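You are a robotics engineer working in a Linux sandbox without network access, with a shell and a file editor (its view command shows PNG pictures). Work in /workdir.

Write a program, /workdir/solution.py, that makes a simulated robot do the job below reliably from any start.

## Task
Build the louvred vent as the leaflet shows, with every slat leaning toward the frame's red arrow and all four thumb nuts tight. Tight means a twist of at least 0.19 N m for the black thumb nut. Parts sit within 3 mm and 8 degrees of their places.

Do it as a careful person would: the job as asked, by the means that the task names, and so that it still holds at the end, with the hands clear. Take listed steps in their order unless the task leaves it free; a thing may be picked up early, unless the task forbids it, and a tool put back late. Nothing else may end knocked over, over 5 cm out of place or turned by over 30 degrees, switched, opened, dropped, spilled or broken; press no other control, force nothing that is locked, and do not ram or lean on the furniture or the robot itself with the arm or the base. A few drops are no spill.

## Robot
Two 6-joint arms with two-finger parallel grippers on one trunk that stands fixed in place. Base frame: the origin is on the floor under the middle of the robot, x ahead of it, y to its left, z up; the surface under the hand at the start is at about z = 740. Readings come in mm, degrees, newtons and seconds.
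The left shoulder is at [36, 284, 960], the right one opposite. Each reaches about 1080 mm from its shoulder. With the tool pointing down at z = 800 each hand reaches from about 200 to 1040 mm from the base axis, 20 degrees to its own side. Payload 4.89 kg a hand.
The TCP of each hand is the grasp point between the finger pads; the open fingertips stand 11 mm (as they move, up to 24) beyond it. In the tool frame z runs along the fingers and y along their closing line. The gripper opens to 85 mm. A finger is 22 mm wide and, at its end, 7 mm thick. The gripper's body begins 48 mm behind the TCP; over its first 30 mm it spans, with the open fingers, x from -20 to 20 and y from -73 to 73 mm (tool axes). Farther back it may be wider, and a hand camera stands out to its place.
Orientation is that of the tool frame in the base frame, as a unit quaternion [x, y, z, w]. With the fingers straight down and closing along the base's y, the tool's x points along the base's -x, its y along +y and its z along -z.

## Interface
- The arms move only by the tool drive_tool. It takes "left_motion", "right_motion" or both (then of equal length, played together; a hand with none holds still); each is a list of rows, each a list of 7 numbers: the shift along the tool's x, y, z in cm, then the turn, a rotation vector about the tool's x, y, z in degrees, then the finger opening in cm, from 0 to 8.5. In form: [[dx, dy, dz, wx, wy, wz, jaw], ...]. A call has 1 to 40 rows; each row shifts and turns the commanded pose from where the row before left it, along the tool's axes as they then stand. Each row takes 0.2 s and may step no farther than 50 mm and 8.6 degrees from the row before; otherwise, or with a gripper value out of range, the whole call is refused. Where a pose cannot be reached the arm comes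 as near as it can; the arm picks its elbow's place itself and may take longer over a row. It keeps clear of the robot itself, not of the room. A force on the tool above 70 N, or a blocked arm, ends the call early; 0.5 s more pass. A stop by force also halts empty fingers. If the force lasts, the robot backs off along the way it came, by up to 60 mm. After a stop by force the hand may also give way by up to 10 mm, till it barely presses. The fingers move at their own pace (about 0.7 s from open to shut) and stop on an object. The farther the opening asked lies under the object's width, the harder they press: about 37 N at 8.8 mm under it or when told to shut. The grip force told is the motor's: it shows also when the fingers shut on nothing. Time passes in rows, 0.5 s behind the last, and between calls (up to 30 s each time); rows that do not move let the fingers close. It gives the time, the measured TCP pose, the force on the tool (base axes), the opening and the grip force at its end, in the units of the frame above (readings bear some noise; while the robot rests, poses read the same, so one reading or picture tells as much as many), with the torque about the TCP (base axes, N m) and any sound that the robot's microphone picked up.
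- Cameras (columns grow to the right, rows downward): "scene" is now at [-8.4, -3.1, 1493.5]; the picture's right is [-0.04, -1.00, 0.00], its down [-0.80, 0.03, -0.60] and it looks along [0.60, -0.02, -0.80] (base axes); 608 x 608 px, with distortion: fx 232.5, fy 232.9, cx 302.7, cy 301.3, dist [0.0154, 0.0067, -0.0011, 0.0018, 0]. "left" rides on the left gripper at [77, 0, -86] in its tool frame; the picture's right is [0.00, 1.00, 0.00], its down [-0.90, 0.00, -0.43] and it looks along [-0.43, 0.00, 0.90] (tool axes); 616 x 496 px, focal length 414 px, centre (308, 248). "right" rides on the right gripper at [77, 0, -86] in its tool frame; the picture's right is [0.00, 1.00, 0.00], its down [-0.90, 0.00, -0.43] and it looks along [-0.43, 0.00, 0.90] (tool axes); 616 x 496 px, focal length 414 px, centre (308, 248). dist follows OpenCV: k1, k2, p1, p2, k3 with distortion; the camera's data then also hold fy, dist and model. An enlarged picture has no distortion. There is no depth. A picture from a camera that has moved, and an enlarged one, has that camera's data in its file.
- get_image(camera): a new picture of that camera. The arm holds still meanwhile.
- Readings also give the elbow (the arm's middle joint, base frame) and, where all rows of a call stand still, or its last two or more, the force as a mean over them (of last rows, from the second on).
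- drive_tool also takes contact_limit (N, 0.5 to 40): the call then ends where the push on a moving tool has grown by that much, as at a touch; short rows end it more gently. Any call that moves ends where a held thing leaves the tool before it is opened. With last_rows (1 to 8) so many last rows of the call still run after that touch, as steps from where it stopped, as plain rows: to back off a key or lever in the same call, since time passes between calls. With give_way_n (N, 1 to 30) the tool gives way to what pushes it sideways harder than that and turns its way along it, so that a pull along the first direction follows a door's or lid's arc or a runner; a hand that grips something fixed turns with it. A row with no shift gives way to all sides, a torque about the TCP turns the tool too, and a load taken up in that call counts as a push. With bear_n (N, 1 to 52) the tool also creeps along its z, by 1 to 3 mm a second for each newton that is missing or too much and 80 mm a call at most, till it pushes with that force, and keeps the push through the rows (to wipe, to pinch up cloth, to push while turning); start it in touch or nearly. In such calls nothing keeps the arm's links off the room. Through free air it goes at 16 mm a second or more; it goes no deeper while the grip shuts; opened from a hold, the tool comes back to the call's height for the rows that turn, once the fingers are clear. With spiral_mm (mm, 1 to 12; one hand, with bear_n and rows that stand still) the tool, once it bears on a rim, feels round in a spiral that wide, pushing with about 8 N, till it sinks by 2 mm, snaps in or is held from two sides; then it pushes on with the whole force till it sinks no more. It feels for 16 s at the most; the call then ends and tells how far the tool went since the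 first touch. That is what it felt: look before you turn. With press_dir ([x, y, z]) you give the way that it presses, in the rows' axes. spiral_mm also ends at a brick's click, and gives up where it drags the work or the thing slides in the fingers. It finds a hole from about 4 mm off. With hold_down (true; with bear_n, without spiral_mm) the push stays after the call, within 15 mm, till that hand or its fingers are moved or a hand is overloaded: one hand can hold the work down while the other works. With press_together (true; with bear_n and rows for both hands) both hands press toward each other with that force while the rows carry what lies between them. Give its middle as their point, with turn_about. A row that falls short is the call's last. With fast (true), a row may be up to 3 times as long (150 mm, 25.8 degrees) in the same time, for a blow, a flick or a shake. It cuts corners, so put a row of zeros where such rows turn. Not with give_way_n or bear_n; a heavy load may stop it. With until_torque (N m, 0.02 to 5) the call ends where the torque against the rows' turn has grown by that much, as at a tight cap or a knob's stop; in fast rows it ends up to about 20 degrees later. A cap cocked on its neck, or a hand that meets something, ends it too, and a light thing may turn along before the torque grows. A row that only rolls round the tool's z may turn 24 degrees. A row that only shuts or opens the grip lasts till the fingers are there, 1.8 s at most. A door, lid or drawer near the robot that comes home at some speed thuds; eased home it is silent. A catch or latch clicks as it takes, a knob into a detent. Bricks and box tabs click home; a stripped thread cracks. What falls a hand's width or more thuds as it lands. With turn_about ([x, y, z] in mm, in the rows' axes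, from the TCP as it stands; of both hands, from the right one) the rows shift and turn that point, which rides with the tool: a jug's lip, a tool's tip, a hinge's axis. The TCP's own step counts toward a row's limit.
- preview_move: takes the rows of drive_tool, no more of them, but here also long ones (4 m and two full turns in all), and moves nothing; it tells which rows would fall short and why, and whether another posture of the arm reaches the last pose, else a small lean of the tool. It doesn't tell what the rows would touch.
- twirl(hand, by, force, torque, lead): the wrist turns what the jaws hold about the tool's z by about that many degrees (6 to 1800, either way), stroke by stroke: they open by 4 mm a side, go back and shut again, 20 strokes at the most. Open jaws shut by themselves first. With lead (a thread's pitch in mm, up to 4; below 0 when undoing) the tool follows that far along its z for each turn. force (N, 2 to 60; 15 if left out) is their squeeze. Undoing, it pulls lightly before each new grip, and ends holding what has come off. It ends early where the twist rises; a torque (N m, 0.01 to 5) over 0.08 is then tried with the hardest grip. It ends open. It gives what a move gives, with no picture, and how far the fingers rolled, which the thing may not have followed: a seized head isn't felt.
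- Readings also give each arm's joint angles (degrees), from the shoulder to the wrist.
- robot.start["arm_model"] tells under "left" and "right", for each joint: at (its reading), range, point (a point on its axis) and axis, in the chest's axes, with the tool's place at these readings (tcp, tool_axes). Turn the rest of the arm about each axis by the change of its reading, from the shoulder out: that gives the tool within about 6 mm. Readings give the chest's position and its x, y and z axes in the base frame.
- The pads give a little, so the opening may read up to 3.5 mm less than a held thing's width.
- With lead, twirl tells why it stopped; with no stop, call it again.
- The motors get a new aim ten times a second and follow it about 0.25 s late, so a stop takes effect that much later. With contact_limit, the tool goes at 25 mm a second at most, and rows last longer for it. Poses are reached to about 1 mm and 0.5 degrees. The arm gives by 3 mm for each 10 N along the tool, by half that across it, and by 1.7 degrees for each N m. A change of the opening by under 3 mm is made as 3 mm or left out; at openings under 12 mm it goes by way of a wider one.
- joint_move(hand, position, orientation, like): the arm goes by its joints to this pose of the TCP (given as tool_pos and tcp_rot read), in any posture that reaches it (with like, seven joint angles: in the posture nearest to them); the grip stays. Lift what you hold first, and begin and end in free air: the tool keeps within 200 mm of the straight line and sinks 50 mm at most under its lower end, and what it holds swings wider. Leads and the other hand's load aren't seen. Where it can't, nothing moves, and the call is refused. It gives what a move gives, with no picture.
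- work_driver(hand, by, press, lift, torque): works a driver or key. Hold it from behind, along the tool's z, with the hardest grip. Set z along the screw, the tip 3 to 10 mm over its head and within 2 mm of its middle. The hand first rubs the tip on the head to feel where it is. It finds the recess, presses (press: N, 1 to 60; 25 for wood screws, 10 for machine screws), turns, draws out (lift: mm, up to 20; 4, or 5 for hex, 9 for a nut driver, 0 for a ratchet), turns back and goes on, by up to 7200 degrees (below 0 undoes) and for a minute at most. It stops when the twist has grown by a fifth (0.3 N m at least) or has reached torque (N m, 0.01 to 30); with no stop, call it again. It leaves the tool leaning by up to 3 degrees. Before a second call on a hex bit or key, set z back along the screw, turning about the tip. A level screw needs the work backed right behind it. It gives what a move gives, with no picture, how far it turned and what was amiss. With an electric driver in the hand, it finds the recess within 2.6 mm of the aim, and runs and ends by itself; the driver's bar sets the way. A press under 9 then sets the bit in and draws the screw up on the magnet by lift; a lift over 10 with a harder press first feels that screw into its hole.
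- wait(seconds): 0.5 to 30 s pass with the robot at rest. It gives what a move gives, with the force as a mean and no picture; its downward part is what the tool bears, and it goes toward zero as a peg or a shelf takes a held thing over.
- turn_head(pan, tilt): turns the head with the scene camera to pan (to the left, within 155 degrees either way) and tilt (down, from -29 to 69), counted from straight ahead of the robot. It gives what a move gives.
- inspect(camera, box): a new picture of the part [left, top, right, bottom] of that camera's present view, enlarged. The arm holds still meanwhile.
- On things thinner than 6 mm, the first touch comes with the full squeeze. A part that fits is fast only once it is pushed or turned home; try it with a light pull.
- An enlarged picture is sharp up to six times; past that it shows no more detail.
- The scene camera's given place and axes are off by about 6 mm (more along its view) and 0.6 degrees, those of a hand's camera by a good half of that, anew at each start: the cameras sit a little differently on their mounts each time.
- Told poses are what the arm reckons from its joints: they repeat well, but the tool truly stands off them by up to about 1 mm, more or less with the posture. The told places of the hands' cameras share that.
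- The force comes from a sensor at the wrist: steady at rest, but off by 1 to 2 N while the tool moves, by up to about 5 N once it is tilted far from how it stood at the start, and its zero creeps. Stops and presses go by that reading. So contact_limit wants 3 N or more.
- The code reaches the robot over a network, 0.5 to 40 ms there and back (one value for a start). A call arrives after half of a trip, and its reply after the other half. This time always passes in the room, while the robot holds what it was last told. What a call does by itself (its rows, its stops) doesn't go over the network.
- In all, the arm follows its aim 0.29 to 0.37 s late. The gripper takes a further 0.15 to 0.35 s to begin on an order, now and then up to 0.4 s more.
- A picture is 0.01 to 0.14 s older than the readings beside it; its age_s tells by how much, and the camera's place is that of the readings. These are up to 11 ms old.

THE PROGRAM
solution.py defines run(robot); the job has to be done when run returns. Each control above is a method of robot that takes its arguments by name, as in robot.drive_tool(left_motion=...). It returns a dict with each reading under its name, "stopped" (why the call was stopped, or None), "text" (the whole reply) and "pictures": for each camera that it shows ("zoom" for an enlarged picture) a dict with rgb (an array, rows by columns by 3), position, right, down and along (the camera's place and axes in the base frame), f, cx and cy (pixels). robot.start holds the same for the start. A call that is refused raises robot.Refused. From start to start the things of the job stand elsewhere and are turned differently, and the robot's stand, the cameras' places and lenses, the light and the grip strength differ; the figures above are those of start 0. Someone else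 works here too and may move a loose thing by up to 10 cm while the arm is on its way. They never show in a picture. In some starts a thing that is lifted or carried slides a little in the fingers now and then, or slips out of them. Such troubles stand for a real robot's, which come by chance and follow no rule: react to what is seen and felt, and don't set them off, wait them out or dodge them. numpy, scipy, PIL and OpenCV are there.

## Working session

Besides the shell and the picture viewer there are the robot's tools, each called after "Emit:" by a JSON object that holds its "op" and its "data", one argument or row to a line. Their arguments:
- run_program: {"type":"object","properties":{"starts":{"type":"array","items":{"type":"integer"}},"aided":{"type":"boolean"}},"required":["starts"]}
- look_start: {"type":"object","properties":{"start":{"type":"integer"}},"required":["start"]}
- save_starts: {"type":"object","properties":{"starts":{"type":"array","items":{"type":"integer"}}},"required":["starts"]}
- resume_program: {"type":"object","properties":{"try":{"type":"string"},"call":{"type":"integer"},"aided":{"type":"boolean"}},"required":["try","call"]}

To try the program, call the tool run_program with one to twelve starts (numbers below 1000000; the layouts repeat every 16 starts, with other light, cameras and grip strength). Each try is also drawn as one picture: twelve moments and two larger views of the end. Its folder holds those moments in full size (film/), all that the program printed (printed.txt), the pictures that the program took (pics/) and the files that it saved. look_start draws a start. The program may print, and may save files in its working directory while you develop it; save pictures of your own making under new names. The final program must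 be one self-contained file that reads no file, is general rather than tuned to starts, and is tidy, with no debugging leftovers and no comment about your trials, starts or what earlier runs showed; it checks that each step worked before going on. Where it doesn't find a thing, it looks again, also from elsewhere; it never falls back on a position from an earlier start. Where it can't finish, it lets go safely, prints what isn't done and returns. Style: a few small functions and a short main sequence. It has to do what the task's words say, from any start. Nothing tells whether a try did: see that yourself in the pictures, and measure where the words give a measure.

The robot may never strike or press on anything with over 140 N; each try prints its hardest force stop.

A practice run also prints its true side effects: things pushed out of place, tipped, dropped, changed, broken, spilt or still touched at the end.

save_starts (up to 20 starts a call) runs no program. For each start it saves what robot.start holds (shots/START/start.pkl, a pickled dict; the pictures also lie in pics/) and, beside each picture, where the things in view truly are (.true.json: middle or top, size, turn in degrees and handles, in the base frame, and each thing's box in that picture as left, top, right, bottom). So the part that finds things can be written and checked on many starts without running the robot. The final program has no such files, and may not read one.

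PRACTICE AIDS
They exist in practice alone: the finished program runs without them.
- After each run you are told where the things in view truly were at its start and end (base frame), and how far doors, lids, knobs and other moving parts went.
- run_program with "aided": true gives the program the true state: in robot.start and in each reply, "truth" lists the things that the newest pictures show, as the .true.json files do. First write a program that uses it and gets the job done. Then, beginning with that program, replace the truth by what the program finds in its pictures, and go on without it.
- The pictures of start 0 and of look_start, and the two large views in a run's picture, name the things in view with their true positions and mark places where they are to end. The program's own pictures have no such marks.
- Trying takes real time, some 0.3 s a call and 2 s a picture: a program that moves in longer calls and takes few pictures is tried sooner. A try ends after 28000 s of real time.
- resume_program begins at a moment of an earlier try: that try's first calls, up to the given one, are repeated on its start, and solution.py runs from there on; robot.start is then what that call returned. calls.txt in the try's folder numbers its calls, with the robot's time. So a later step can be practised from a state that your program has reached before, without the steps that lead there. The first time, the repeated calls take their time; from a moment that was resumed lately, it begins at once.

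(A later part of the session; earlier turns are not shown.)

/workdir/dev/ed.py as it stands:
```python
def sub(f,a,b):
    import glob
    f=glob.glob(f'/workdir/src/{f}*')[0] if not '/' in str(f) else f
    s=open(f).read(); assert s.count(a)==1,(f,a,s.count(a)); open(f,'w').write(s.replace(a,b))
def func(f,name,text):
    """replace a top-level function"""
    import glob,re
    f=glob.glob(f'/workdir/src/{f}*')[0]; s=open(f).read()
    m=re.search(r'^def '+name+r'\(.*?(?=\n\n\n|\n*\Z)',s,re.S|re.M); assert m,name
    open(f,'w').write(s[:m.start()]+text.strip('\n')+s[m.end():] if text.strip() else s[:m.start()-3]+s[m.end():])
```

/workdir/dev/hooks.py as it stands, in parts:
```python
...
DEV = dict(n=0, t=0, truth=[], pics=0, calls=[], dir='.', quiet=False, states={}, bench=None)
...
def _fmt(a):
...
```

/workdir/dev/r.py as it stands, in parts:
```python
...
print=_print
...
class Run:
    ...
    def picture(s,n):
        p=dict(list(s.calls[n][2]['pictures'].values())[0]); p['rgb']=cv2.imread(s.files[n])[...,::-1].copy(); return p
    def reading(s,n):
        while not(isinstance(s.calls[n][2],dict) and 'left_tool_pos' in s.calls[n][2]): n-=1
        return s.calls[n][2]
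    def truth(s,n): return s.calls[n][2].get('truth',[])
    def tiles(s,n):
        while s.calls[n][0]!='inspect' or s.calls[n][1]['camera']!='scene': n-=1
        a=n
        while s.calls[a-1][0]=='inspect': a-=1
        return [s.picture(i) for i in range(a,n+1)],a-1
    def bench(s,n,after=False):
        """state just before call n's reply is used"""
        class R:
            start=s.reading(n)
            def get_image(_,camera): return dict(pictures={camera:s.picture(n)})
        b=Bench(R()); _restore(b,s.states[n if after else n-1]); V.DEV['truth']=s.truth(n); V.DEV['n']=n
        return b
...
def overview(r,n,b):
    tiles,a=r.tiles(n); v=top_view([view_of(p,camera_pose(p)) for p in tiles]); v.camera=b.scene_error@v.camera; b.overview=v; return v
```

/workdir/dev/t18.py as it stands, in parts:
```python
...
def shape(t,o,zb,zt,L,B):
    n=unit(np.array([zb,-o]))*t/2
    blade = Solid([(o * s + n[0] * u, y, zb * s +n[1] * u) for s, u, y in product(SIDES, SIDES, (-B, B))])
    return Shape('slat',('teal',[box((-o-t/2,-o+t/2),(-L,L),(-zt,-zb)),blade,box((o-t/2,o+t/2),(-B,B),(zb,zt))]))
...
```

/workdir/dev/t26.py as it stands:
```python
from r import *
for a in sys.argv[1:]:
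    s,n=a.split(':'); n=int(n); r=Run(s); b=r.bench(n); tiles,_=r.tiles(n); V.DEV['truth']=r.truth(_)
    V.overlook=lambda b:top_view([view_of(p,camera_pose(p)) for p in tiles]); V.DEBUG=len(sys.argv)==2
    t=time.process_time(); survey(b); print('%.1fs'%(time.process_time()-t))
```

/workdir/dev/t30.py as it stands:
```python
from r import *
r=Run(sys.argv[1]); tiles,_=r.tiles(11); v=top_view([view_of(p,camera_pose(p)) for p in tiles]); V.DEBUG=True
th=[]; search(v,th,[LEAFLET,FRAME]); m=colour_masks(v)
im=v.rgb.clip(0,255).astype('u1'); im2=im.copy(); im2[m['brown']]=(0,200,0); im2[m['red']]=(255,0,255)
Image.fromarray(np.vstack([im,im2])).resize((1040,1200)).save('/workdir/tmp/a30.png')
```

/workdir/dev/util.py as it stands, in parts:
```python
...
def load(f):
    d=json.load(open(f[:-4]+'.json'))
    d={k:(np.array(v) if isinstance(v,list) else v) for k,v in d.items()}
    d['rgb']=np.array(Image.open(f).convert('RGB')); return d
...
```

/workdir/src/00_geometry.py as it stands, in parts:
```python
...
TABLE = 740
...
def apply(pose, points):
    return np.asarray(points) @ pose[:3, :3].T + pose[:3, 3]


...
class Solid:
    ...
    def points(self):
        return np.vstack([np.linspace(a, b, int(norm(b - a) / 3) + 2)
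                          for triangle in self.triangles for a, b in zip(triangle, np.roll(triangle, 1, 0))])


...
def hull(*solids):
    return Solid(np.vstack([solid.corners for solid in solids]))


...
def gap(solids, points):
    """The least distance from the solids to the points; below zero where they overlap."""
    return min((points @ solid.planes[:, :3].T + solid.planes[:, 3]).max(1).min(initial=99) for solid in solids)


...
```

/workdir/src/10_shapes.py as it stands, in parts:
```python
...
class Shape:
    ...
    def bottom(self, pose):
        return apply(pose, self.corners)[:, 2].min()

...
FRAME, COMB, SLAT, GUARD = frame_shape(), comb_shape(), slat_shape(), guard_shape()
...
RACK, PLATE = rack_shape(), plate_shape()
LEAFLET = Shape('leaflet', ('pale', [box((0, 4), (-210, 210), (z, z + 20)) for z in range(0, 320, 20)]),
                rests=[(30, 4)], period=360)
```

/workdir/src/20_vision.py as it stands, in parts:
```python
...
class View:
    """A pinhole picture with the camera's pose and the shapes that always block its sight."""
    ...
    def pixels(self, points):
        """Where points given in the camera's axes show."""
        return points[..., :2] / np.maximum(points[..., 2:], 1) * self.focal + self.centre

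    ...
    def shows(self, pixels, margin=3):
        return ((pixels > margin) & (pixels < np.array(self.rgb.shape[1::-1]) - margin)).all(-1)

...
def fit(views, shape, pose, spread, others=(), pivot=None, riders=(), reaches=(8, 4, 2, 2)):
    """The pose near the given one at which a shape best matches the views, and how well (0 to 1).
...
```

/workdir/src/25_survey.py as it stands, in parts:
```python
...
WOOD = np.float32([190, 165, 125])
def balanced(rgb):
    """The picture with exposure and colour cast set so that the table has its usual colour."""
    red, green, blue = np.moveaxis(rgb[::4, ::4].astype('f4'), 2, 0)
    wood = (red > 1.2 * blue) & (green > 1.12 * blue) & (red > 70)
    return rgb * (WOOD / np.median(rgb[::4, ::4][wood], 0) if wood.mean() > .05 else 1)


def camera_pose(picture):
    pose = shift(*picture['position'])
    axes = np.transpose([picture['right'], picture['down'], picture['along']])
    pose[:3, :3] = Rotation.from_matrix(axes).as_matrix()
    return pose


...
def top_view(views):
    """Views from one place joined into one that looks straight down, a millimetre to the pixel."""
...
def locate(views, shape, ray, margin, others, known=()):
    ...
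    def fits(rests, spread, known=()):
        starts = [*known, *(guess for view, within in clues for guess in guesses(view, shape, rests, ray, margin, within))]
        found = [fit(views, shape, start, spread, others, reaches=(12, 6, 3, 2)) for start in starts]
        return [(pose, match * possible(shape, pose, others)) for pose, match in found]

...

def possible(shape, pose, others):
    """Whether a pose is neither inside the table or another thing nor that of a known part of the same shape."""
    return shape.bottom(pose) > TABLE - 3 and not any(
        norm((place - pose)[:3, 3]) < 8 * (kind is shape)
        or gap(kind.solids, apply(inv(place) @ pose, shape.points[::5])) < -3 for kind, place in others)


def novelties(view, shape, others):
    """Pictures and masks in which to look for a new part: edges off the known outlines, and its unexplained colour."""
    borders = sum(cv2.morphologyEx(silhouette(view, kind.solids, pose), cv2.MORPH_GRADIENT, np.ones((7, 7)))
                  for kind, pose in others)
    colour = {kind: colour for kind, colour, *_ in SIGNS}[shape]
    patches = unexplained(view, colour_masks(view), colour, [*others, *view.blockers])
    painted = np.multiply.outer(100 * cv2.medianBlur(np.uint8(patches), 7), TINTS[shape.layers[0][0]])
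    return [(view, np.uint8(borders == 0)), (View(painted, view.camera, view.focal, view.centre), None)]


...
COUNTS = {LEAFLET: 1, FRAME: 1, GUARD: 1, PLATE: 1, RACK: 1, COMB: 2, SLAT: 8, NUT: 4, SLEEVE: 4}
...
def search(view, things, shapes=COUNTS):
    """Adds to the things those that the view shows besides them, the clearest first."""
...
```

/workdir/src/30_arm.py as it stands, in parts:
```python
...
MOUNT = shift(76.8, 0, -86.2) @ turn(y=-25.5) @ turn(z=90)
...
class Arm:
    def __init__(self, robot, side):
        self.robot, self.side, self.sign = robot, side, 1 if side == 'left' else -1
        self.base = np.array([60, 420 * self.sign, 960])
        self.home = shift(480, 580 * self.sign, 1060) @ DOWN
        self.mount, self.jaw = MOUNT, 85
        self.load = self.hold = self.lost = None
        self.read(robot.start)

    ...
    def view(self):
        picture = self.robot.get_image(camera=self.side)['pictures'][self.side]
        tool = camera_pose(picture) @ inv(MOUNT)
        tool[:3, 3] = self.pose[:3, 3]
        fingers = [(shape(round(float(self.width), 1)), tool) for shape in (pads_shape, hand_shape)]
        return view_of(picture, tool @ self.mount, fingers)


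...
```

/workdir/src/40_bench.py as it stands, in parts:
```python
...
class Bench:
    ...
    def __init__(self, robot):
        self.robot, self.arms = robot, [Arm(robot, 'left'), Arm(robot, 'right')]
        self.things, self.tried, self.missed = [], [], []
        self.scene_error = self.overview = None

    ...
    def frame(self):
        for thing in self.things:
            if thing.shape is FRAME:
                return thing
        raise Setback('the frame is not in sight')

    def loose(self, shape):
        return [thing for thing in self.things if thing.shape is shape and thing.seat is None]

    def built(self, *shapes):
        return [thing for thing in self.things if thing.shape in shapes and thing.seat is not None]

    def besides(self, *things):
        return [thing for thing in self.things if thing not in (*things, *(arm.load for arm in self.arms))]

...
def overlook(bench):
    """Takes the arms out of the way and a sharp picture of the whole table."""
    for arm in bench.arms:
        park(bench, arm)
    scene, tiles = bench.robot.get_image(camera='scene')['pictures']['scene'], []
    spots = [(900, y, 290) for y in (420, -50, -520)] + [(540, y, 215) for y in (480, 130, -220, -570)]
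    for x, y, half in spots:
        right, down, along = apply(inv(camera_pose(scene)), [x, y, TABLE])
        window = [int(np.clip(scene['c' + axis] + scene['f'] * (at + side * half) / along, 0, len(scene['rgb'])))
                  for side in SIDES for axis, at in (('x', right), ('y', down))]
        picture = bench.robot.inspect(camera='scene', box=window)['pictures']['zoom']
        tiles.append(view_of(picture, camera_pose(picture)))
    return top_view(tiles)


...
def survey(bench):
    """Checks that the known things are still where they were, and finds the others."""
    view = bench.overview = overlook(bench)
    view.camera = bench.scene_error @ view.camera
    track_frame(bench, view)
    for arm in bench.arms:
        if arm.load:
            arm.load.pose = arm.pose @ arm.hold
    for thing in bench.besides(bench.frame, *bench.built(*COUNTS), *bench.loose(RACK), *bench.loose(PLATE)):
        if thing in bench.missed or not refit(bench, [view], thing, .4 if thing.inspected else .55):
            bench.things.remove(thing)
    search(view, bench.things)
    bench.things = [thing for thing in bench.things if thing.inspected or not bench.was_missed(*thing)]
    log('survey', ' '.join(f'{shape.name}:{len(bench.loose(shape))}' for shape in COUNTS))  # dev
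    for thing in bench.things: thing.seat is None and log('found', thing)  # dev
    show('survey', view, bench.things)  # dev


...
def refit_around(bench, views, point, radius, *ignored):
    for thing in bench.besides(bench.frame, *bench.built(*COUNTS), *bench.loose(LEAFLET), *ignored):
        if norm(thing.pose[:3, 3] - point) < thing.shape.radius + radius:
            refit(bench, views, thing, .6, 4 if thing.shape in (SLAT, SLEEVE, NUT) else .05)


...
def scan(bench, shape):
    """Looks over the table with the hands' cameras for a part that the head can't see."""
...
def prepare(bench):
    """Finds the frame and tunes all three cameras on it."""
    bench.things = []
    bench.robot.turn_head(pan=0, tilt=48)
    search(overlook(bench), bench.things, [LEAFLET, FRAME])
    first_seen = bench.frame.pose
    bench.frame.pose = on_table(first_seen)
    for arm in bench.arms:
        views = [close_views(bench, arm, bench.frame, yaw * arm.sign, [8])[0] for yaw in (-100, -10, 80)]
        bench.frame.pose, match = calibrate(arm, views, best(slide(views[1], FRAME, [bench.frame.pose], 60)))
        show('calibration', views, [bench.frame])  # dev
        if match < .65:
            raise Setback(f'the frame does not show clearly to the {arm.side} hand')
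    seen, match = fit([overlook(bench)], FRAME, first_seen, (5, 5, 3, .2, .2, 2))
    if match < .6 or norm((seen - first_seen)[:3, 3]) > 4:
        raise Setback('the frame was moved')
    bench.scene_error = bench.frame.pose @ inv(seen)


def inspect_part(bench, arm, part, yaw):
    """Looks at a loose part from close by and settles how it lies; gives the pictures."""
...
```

View /workdir/tmp/a30.png

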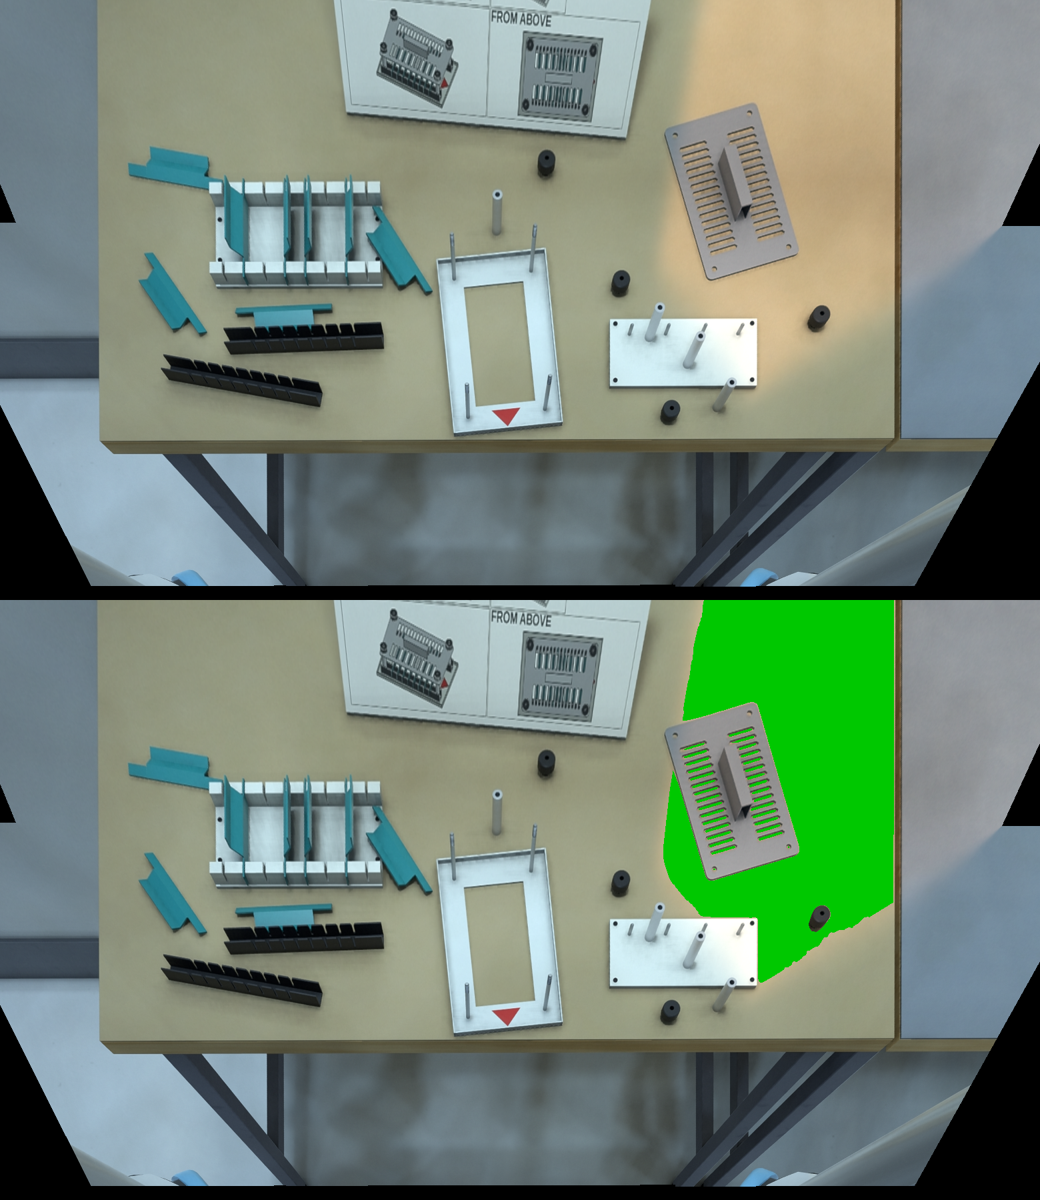

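View /workdir/tmp/a31.png

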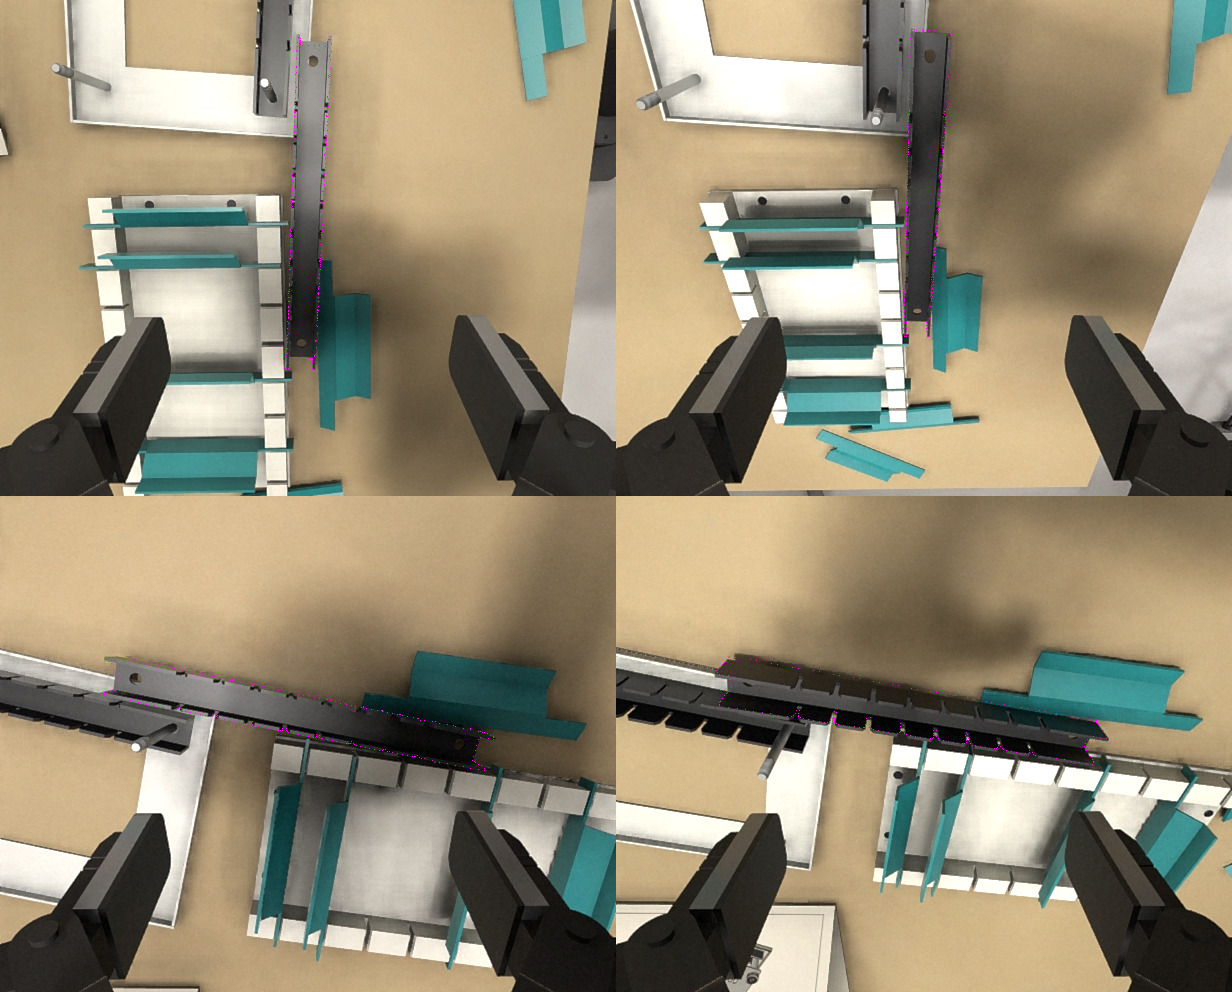

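```bash
cd /workdir && ls shots | sort -n | tr '\n' ' '; ls shots/0 shots/0/pics; cat dev/t27.py
```

```text
0 1 2 3 4 5 6 7 8 9 10 11 12 13 14 15 shots/0:
pics
start.pkl

shots/0/pics:
000_left.json
000_left.png
000_left.true.json
000_right.json
000_right.png
000_right.true.json
000_scene.json
000_scene.png
000_scene.true.json
# collect first-survey overviews of all runs with the true start places
from r import *
out={}
for d in sorted(glob.glob('/workdir/runs/0[12][0-9]_*')):
    name=os.path.basename(d)
    if int(name[:3])<int(sys.argv[1]): continue
    try:
        r=Run(name); n=r.find('survey')[0]; b=r.bench(n); v=overview(r,n,b)
    except Exception as e: print(name,'skip',repr(e)[:50]); continue
    out[name]=(v.rgb.astype('f2'),v.camera,v.focal,v.centre,b.frame.pose,r.truth(r.tiles(n)[1]))
pickle.dump(out,open('/workdir/tmp/tops2.pkl','wb')); print(list(out))
```

Emit:
{"op": "save_starts", "data": {
  "starts": [700,701,702,703,704,705,706,707,708,709,710,711,712,713,714,715,716,717,718,719]
}}

```text
shots/700: start.pkl, pics/000_scene.true.json, pics/000_right.true.json, pics/000_left.true.json
shots/701: start.pkl, pics/000_scene.true.json, pics/000_right.true.json, pics/000_left.true.json
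shots/702: start.pkl, pics/000_scene.true.json, pics/000_right.true.json, pics/000_left.true.json
shots/703: start.pkl, pics/000_scene.true.json, pics/000_right.true.json, pics/000_left.true.json
shots/704: start.pkl, pics/000_scene.true.json, pics/000_right.true.json, pics/000_left.true.json
shots/705: start.pkl, pics/000_scene.true.json, pics/000_right.true.json, pics/000_left.true.json
shots/706: start.pkl, pics/000_scene.true.json, pics/000_right.true.json, pics/000_left.true.json
shots/707: start.pkl, pics/000_scene.true.json, pics/000_right.true.json, pics/000_left.true.json
shots/708: start.pkl, pics/000_scene.true.json, pics/000_right.true.json, pics/000_left.true.json
shots/709: start.pkl, pics/000_scene.true.json, pics/000_right.true.json, pics/000_left.true.json
shots/710: start.pkl, pics/000_scene.true.json, pics/000_right.true.json, pics/000_left.true.json
shots/711: start.pkl, pics/000_scene.true.json, pics/000_right.true.json, pics/000_left.true.json
shots/712: start.pkl, pics/000_scene.true.json, pics/000_right.true.json, pics/000_left.true.json
shots/713: start.pkl, pics/000_scene.true.json, pics/000_right.true.json, pics/000_left.true.json
shots/714: start.pkl, pics/000_scene.true.json, pics/000_right.true.json, pics/000_left.true.json
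shots/715: start.pkl, pics/000_scene.true.json, pics/000_right.true.json, pics/000_left.true.json
shots/716: start.pkl, pics/000_scene.true.json, pics/000_right.true.json, pics/000_left.true.json
shots/717: start.pkl, pics/000_scene.true.json, pics/000_right.true.json, pics/000_left.true.json
shots/718: start.pkl, pics/000_scene.true.json, pics/000_right.true.json, pics/000_left.true.json
shots/719: start.pkl, pics/000_scene.true.json, pics/000_right.true.json, pics/000_left.true.json
```

Emit:
{"op": "save_starts", "data": {
  "starts": [720,721,722,723,724,725,726,727,728,729,730,731,732,733,734,735,736,737,738,739]
}}

```text
shots/720: start.pkl, pics/000_scene.true.json, pics/000_right.true.json, pics/000_left.true.json
shots/721: start.pkl, pics/000_scene.true.json, pics/000_right.true.json, pics/000_left.true.json
shots/722: start.pkl, pics/000_scene.true.json, pics/000_right.true.json, pics/000_left.true.json
shots/723: start.pkl, pics/000_scene.true.json, pics/000_right.true.json, pics/000_left.true.json
shots/724: start.pkl, pics/000_scene.true.json, pics/000_right.true.json, pics/000_left.true.json
shots/725: start.pkl, pics/000_scene.true.json, pics/000_right.true.json, pics/000_left.true.json
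shots/726: start.pkl, pics/000_scene.true.json, pics/000_right.true.json, pics/000_left.true.json
shots/727: start.pkl, pics/000_scene.true.json, pics/000_right.true.json, pics/000_left.true.json
shots/728: start.pkl, pics/000_scene.true.json, pics/000_right.true.json, pics/000_left.true.json
shots/729: start.pkl, pics/000_scene.true.json, pics/000_right.true.json, pics/000_left.true.json
shots/730: start.pkl, pics/000_scene.true.json, pics/000_right.true.json, pics/000_left.true.json
shots/731: start.pkl, pics/000_scene.true.json, pics/000_right.true.json, pics/000_left.true.json
shots/732: start.pkl, pics/000_scene.true.json, pics/000_right.true.json, pics/000_left.true.json
shots/733: start.pkl, pics/000_scene.true.json, pics/000_right.true.json, pics/000_left.true.json
shots/734: start.pkl, pics/000_scene.true.json, pics/000_right.true.json, pics/000_left.true.json
shots/735: start.pkl, pics/000_scene.true.json, pics/000_right.true.json, pics/000_left.true.json
shots/736: start.pkl, pics/000_scene.true.json, pics/000_right.true.json, pics/000_left.true.json
shots/737: start.pkl, pics/000_scene.true.json, pics/000_right.true.json, pics/000_left.true.json
shots/738: start.pkl, pics/000_scene.true.json, pics/000_right.true.json, pics/000_left.true.json
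shots/739: start.pkl, pics/000_scene.true.json, pics/000_right.true.json, pics/000_left.true.json
```

Emit:
{"op": "save_starts", "data": {
  "starts": [740,741,742,743,744,745,746,747,748,749,750,751,752,753,754,755,756,757,758,759]
}}

```text
shots/740: start.pkl, pics/000_scene.true.json, pics/000_right.true.json, pics/000_left.true.json
shots/741: start.pkl, pics/000_scene.true.json, pics/000_right.true.json, pics/000_left.true.json
shots/742: start.pkl, pics/000_scene.true.json, pics/000_right.true.json, pics/000_left.true.json
shots/743: start.pkl, pics/000_scene.true.json, pics/000_right.true.json, pics/000_left.true.json
shots/744: start.pkl, pics/000_scene.true.json, pics/000_right.true.json, pics/000_left.true.json
shots/745: start.pkl, pics/000_scene.true.json, pics/000_right.true.json, pics/000_left.true.json
shots/746: start.pkl, pics/000_scene.true.json, pics/000_right.true.json, pics/000_left.true.json
shots/747: start.pkl, pics/000_scene.true.json, pics/000_right.true.json, pics/000_left.true.json
shots/748: start.pkl, pics/000_scene.true.json, pics/000_right.true.json, pics/000_left.true.json
shots/749: start.pkl, pics/000_scene.true.json, pics/000_right.true.json, pics/000_left.true.json
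shots/750: start.pkl, pics/000_scene.true.json, pics/000_right.true.json, pics/000_left.true.json
shots/751: start.pkl, pics/000_scene.true.json, pics/000_right.true.json, pics/000_left.true.json
shots/752: start.pkl, pics/000_scene.true.json, pics/000_right.true.json, pics/000_left.true.json
shots/753: start.pkl, pics/000_scene.true.json, pics/000_right.true.json, pics/000_left.true.json
shots/754: start.pkl, pics/000_scene.true.json, pics/000_right.true.json, pics/000_left.true.json
shots/755: start.pkl, pics/000_scene.true.json, pics/000_right.true.json, pics/000_left.true.json
shots/756: start.pkl, pics/000_scene.true.json, pics/000_right.true.json, pics/000_left.true.json
shots/757: start.pkl, pics/000_scene.true.json, pics/000_right.true.json, pics/000_left.true.json
shots/758: start.pkl, pics/000_scene.true.json, pics/000_right.true.json, pics/000_left.true.json
shots/759: start.pkl, pics/000_scene.true.json, pics/000_right.true.json, pics/000_left.true.json
```

Emit:
{"op": "save_starts", "data": {
  "starts": [760,761,762,763,764,765,766,767,768,769,770,771,772,773,774,775,776,777,778,300]
}}

```text
shots/760: start.pkl, pics/000_scene.true.json, pics/000_right.true.json, pics/000_left.true.json
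shots/761: start.pkl, pics/000_scene.true.json, pics/000_right.true.json, pics/000_left.true.json
shots/762: start.pkl, pics/000_scene.true.json, pics/000_right.true.json, pics/000_left.true.json
shots/763: start.pkl, pics/000_scene.true.json, pics/000_right.true.json, pics/000_left.true.json
shots/764: start.pkl, pics/000_scene.true.json, pics/000_right.true.json, pics/000_left.true.json
shots/765: start.pkl, pics/000_scene.true.json, pics/000_right.true.json, pics/000_left.true.json
shots/766: start.pkl, pics/000_scene.true.json, pics/000_right.true.json, pics/000_left.true.json
shots/767: start.pkl, pics/000_scene.true.json, pics/000_right.true.json, pics/000_left.true.json
shots/768: start.pkl, pics/000_scene.true.json, pics/000_right.true.json, pics/000_left.true.json
shots/769: start.pkl, pics/000_scene.true.json, pics/000_right.true.json, pics/000_left.true.json
shots/770: start.pkl, pics/000_scene.true.json, pics/000_right.true.json, pics/000_left.true.json
shots/771: start.pkl, pics/000_scene.true.json, pics/000_right.true.json, pics/000_left.true.json
shots/772: start.pkl, pics/000_scene.true.json, pics/000_right.true.json, pics/000_left.true.json
shots/773: start.pkl, pics/000_scene.true.json, pics/000_right.true.json, pics/000_left.true.json
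shots/774: start.pkl, pics/000_scene.true.json, pics/000_right.true.json, pics/000_left.true.json
shots/775: start.pkl, pics/000_scene.true.json, pics/000_right.true.json, pics/000_left.true.json
shots/776: start.pkl, pics/000_scene.true.json, pics/000_right.true.json, pics/000_left.true.json
shots/777: start.pkl, pics/000_scene.true.json, pics/000_right.true.json, pics/000_left.true.json
shots/778: start.pkl, pics/000_scene.true.json, pics/000_right.true.json, pics/000_left.true.json
shots/300: start.pkl, pics/000_scene.true.json, pics/000_right.true.json, pics/000_left.true.json
```

```bash
cd /workdir && cat > dev/t31.py <<'E'
import cv2,numpy as np,sys
S=list(range(700,779))+[300]; T=[]
for s in S:
    im=cv2.imread(f'/workdir/shots/{s}/pics/000_scene.png')[170:380,120:490]; im=cv2.resize(im,(200,114),interpolation=cv2.INTER_AREA)
    cv2.putText(im,str(s),(2,12),0,.45,(0,0,255),1); T.append(im)
cv2.imwrite('/workdir/tmp/a32.png',np.vstack([np.hstack(T[i:i+8]) for i in range(0,80,8)]))
E
python dev/t31.py
```

```text
(no output)
```

View /workdir/tmp/a32.png

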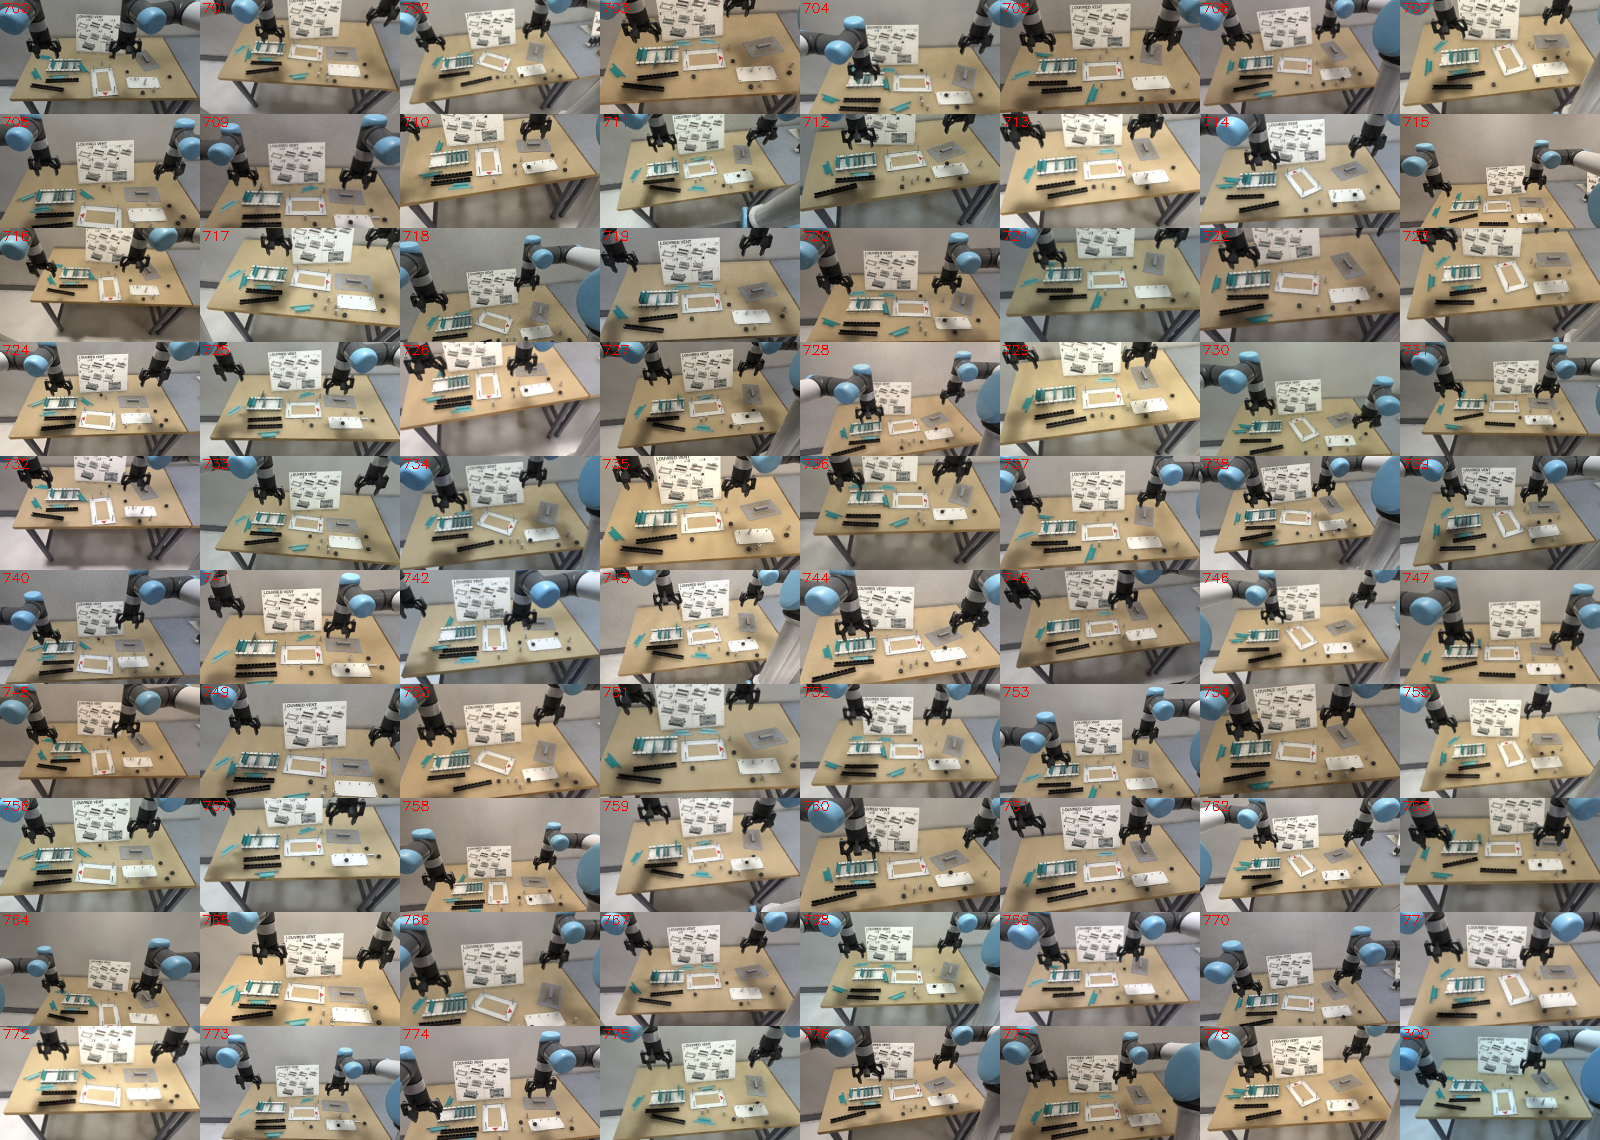

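```bash
cd /workdir/dev && export OMP_NUM_THREADS=1 && cat > t32.py <<'E'
from r import *
r=Run('023_start300'); tiles,_=r.tiles(11)
def woodshare(rgb):
    red,green,blue=np.moveaxis(rgb[::4,::4].astype('f4'),2,0); w=(red>1.2*blue)&(green>1.12*blue)&(red>70); return w.mean(),np.median(rgb[::4,::4][w],0) if w.any() else 0
print([round(float(woodshare(p['rgb'])[0]),3) for p in tiles])
rows={}
for s in list(range(16))+list(range(700,779))+[300]:
    st=pickle.load(open(f'/workdir/shots/{s}/start.pkl','rb'))
    for name,p in st['pictures'].items():
        v=View(p['rgb'],camera_pose(p),p['f'],(p['cx'],p['cy']))
        pts=np.array(list(product(range(450,900,10),range(-550,550,10),[TABLE])))
        px=v.pixels(apply(inv(v.camera),pts)); px=px[v.shows(px)].astype(int); c=v.rgb[px[:,1],px[:,0]]
        warm=c[np.argsort((c[:,1]-c[:,2]))[len(c)//2:]]; m=np.median(warm,0)
        sh,m2=woodshare(p['rgb']*WOOD/m)
        rows.setdefault(name,[]).append([s,len(c),*m,m[0]/m[2],m[1]/m[2],sh,*(m2/WOOD)])
for k,a in rows.items():
    a=np.array(a); print(k); print(np.percentile(a[:,1:],[0,5,50,95,100],axis=0)); print(a[np.argsort(a[:,5])][[0,1,2,3,-4,-3,-2,-1]][:,[0,5,6]].T); print(a[np.argsort(a[:,6])][[0,1,2,3,-4,-3,-2,-1]][:,[0,5,6]].T)
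E
python t32.py
```

```text
[0.002, 0.042, 0.058, 0.024, 0.033, 0.042, 0.048]
scene
[[4950.    145.    127.     95.      1.15    1.18    0.06    0.67    0.71    0.83]
 [4950.    151.    137.75  104.      1.31    1.22    0.06    0.77    0.8     0.86]
 [4950.    178.    158.    122.      1.45    1.28    0.1     0.92    0.93    0.94]
 [4950.    207.75  182.5   144.25    1.57    1.34    0.14    0.97    0.97    0.98]
 [4950.    237.    210.    164.      1.64    1.38    0.17    1.      1.      1.  ]]
[[300.   742.    10.     6.   735.   715.     0.   748.  ]
 [  1.15   1.25   1.27   1.3    1.58   1.59   1.6    1.64]
 [  1.18   1.18   1.2    1.23   1.35   1.35   1.31   1.38]]
[[742.   300.    10.   769.   703.   715.   735.   748.  ]
 [  1.25   1.15   1.27   1.38   1.57   1.59   1.58   1.64]
 [  1.18   1.18   1.2    1.21   1.34   1.35   1.35   1.38]]
right
[[1258.    133.    119.     92.      1.25    1.21    0.42    0.93    0.93    0.92]
 [1401.25  142.5   127.75   95.75    1.34    1.24    0.47    0.94    0.95    0.94]
 [2153.    168.75  149.    115.      1.45    1.28    0.58    0.98    0.97    0.97]
 [2936.    197.25  174.25  136.5     1.6     1.35    0.66    0.99    0.99    0.99]
 [3142.    215.    191.    156.      1.74    1.39    0.68    1.01    1.01    1.01]]
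[[717.   724.   762.     3.   718.   711.   778.   777.  ]
 [  1.25   1.31   1.32   1.33   1.61   1.66   1.7    1.74]
 [  1.22   1.21   1.22   1.24   1.34   1.39   1.38   1.39]]
[[724.   762.   717.   770.   735.   778.   711.   777.  ]
 [  1.31   1.32   1.25   1.38   1.57   1.7    1.66   1.74]
 [  1.21   1.22   1.22   1.22   1.36   1.38   1.39   1.39]]
left
[[1562.    132.    116.     88.      1.29    1.2     0.35    0.95    0.94    0.94]
 [1656.    143.75  127.     99.25    1.31    1.22    0.42    0.96    0.96    0.95]
 [2580.5   172.    150.    117.5     1.46    1.29    0.57    0.98    0.98    0.98]
 [3086.25  208.25  182.25  141.25    1.61    1.35    0.63    0.99    0.99    0.99]
 [3175.    223.    187.    150.      1.68    1.39    0.67    1.02    1.02    1.02]]
[[742.   719.     2.   703.   735.   763.   765.   709.  ]
 [  1.29   1.3    1.3    1.3    1.64   1.65   1.67   1.68]
 [  1.2    1.21   1.22   1.27   1.39   1.34   1.36   1.37]]
[[742.   719.   714.     2.   748.     1.   709.   735.  ]
 [  1.29   1.3    1.37   1.3    1.61   1.56   1.68   1.64]
 [  1.2    1.21   1.22   1.22   1.36   1.37   1.37   1.39]]
```

```bash
cd /workdir/dev && export OMP_NUM_THREADS=1 && cp -r ../src ../tmp/src_v5 && cat > e.py <<'E'
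from ed import *
func('25','view_of','''
def cast_of(picture):
    """A camera's colour cast, from the warmer half of what it shows of the table."""
    view = View(picture['rgb'], camera_pose(picture), picture['f'], (picture['cx'], picture['cy']))
    pixels = view.pixels(apply(inv(view.camera), list(product(range(450, 900, 10), range(-550, 550, 10), [TABLE]))))
    colours = view.rgb[tuple(np.int32(pixels[view.shows(pixels)]).T[::-1])]
    warmth = colours[:, 1] - colours[:, 2]
    return np.median(colours[warmth >= np.median(warmth)], 0) / WOOD


def view_of(picture, cast, camera, blockers=()):
    centre = picture['cx'] - .5, picture['cy'] - .5
    return View(balanced(picture['rgb'] / cast), camera, picture['f'], centre, blockers)
''')
func('25','possible','''
def possible(shape, pose, others):
    """Whether a part at a pose is neither in the table nor in another thing, but for a slat in the rack's slots."""
    def clashes(kind, seen):
        return (kind is shape and gap([hull(*kind.solids)], seen[None, :3, 3]) < 2
                or (shape, kind) != (SLAT, RACK) and gap(kind.solids, apply(seen, shape.points[::5])) < -3)

    return shape.bottom(pose) > TABLE - 3 and not any(clashes(kind, inv(place) @ pose) for kind, place in others)
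''')
sub('30','self.mount, self.jaw = MOUNT, 85',"self.mount, self.cast, self.jaw = MOUNT, cast_of(robot.start['pictures'][side]), 85")
sub('30','view_of(picture, tool @ self.mount, fingers)','view_of(picture, self.cast, tool @ self.mount, fingers)')
sub('40','        self.scene_error = self.overview = None',"        self.cast, self.scene_error, self.overview = cast_of(robot.start['pictures']['scene']), None, None")
sub('40','view_of(picture, camera_pose(picture))','view_of(picture, bench.cast, camera_pose(picture))')
sub('40','bench.besides(bench.frame, *bench.built(*COUNTS), *bench.loose(LEAFLET), *ignored)','bench.besides(*bench.loose(FRAME, LEAFLET), *bench.built(*COUNTS), *ignored)')
sub('40','bench.besides(bench.frame, *bench.built(*COUNTS), *bench.loose(RACK), *bench.loose(PLATE))','bench.besides(*bench.loose(FRAME, RACK, PLATE), *bench.built(*COUNTS))')
sub('40','''    def loose(self, shape):
        return [thing for thing in self.things if thing.shape is shape and''','''    def loose(self, *shapes):
        return [thing for thing in self.things if thing.shape in shapes and''')
sub('40','''    search(overlook(bench), bench.things, [LEAFLET, FRAME])
    first_seen''','''    search(overlook(bench), bench.things, [LEAFLET, FRAME])
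    if not bench.loose(FRAME):
        scan(bench, FRAME)
        bench.frame.pose, _ = fit([overlook(bench)], *bench.frame, (30, 30, 9, .6, .6, 9), reaches=(24, 12, 6, 3, 2))
    first_seen''')
sub('25','''                  for kind, pose in others)
    colour =''','''                  for kind, pose in [*others, *view.blockers])
    colour =''')
sub('/workdir/dev/r.py','start=s.reading(n)','start=dict(s.reading(n),pictures=s.start_pictures())')
sub('/workdir/dev/r.py','    def reading(s,n):','''    def start_pictures(s):
        return {k:dict(p,rgb=cv2.imread(f'{s.dir}/pics/000_{k}.png')[...,::-1].copy()) for k,p in s.calls[0][2]['pictures'].items()}
    def top(s,n):
        c=cast_of(s.start_pictures()['scene']); return top_view([view_of(p,c,camera_pose(p)) for p in s.tiles(n)[0]])
    def reading(s,n):''')
sub('/workdir/dev/r.py','tiles,a=r.tiles(n); v=top_view([view_of(p,camera_pose(p)) for p in tiles]);','v=r.top(n);')
sub('/workdir/dev/t26.py','top_view([view_of(p,camera_pose(p)) for p in tiles])','r.top(n)')
sub('/workdir/dev/t30.py','top_view([view_of(p,camera_pose(p)) for p in tiles])','r.top(11)')
E
python e.py; ls ../runs/023_start300/pics | head -5; python t30.py 023_start300
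cat > t25.py <<'E'
# replay all inspections; prints only those that differ or are weak
from r import *
import re
V.show=lambda *a:None; V.DEV['quiet']=True
for a in sys.argv[1:]:
    s,*ns=a.split(':'); r=Run(s); L={int(l.split()[0][1:]):l for l in r.log if ' inspect ' in l and 'REFUSED' not in l}; ms=[]
    for n in [int(n) for n in ns] or L:
        b,arm,v=r.view(n); shape={k.name:k for k in COUNTS}[L[n].split()[4]]; m=n-1
        while r.calls[m][0]!='get_image': m-=1
        class O: camera=b.scene_error@camera_pose(r.tiles(n)[0][0])
        b.overview=O
        part=min(b.loose(shape),key=lambda t:norm(v.pixels(apply(inv(v.camera),t.pose[:3,3]))-v.centre))
        views=[r.view(m)[2],v]; V.close_views=lambda *a:views; V.refit_around=lambda *a:None; V.DEV['truth']=r.truth(n); out=[]
        V.log=lambda *a:out.append(a)
        try: inspect_part(b,arm,part,0); ok=True
        except Setback as e: ok=False
        _,th,match=out[0]; old=np.array(re.search(r'\[(.*?)\]',L[n])[1].split(),float); was=float(L[n].split()[-1]); ms.append(match)
        if ns or not ok or norm(old-th.pose[:3,3])>1.5 or abs(was-match)>.08: print(s[-3:],n,'' if ok else 'FAIL',_fmt(th),'%.2f'%match,'| was',old,was)
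    print('==',s,len(ms),np.percentile(ms,[0,20,50]))
E
(python t25.py 021_start48 021_start50 021_start55 021_start57 > ../tmp/o1.txt 2>&1 &  python t25.py 021_start58 021_start60 021_start63 023_start301 > ../tmp/o2.txt 2>&1; wait); cat ../tmp/o1.txt ../tmp/o2.txt
```

```text
000_left.json
000_left.png
000_right.json
000_right.png
000_scene.json
#0 0s c2 PRINT     leaflet 53118 [1004.95   -8.24  743.99] 0.70 53348
#0 0s c3 PRINT     frame 548 [685.01 -28.86 737.66] 0.88 548
Traceback (most recent call last):
  File "/workdir/dev/t25.py", line 18, in <module>
    if ns or not ok or norm(old-th.pose[:3,3])>1.5 or abs(was-match)>.08: print(s[-3:],n,'' if ok else 'FAIL',_fmt(th),'%.2f'%match,'| was',old,was)
                                                                                                              ^^^^
NameError: name '_fmt' is not defined
Traceback (most recent call last):
  File "/workdir/dev/t25.py", line 18, in <module>
    if ns or not ok or norm(old-th.pose[:3,3])>1.5 or abs(was-match)>.08: print(s[-3:],n,'' if ok else 'FAIL',_fmt(th),'%.2f'%match,'| was',old,was)
                                                                                                              ^^^^
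NameError: name '_fmt' is not defined
```

```bash
cd /workdir/dev && export OMP_NUM_THREADS=1 && sed -i 's/,_fmt(th)/,V._fmt(th)/' t25.py && time (python t25.py 021_start48 021_start50 021_start55 021_start57 > ../tmp/o1.txt 2>&1 &  python t25.py 021_start58 021_start60 021_start63 023_start301 > ../tmp/o2.txt 2>&1; wait); cat ../tmp/o1.txt ../tmp/o2.txt
```

```text
t48 128  slat [775.  192.6 768.9] yaw -89.9 tilt 1.6 pitch 0.1 (true [-0.   0.4  0.1] y-90 t3) 0.76 | was [774.9 222.7 769.5] 0.63
== 021_start48 19 [0.73 0.78 0.85]
t50 103  slat [724.8 193.8 769.4] yaw -90.0 tilt 1.4 pitch -0.1 (true [ 0.2 -0.8 -0.4] y-90 t3) 0.75 | was [724.8 223.7 769.6] 0.66
t50 153  slat [724.7 103.6 769.1] yaw -89.9 tilt 2.1 pitch -0.1 (true [ 0.3 -0.6 -0.1] y-90 t3) 0.81 | was [724.7 133.6 769.3] 0.69
== 021_start50 20 [0.7  0.8  0.85]
t55 102  slat [674.9 143.3 768.7] yaw -89.9 tilt 2.4 pitch 0.1 (true [ 0.1 -0.3  0.3] y-90 t3) 0.73 | was [674.9 173.3 769.2] 0.59
== 021_start55 20 [0.73 0.77 0.84]
t57 174  slat [724.7  83.2 769.2] yaw -89.9 tilt 2.1 pitch 0.0 (true [ 0.3 -0.2 -0.2] y-90 t3) 0.68 | was [724.7 113.2 769.2] 0.68
t57 200  slat [724.8  53.1 769.1] yaw -90.0 tilt 2.0 pitch -0.0 (true [ 0.2 -0.1 -0.1] y-90 t3) 0.79 | was [724.7  83.1 769.3] 0.68
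== 021_start57 19 [0.62 0.73 0.81]
t58 153  slat [774.9 163.  769.2] yaw -89.8 tilt 2.6 pitch 0.2 (true [ 0.1 -0.  -0.2] y-90 t3) 0.68 | was [774.9 193.1 769.3] 0.65
t58 178  slat [774.9 133.3 769.5] yaw -89.9 tilt 2.5 pitch -0.0 (true [ 0.1 -0.3 -0.5] y-90 t3) 0.69 | was [774.9 163.3 769.5] 0.66
t58 202  slat [774.9 103.2 769.1] yaw -89.8 tilt 2.2 pitch 0.0 (true [ 0.1 -0.2 -0.1] y-90 t3) 0.80 | was [774.9 133.2 769.5] 0.67
== 021_start58 20 [0.68 0.74 0.81]
t60 154  slat [824.1 242.4 769.7] yaw -90.1 tilt 1.3 pitch -0.1 (true [ 0.9  0.6 -0.7] y-90 t3) 0.73 | was [824.1 272.4 769.7] 0.69
== 021_start60 22 [0.57 0.73 0.8 ]
t63 174  slat [674.7 327.2 768.9] yaw 90.0 tilt 2.8 pitch -0.0 (true [ 0.3 -0.2  0.1] y90 t3) 0.82 | was [674.7 297.3 769.3] 0.7
== 021_start63 20 [0.7  0.77 0.83]
301 107 FAIL comb [640.2 205.  751.4] yaw -2.9 tilt -0.0 pitch -1.9 (true [-0.2  1.   3.6] y-93 t3) 0.40 | was [640.2 205.  751.4] 0.4
301 205 FAIL comb [647.5  16.7 764.4] yaw -5.3 tilt 131.4 pitch -0.8 (true [  6.5   3.3 -12.4] y-95 t0) 0.32 | was [653.7  11.2 752. ] 0.52
== 023_start301 7 [0.32 0.45 0.71]
real	1m35.129s
user	2m56.071s
sys	0m3.704s
```

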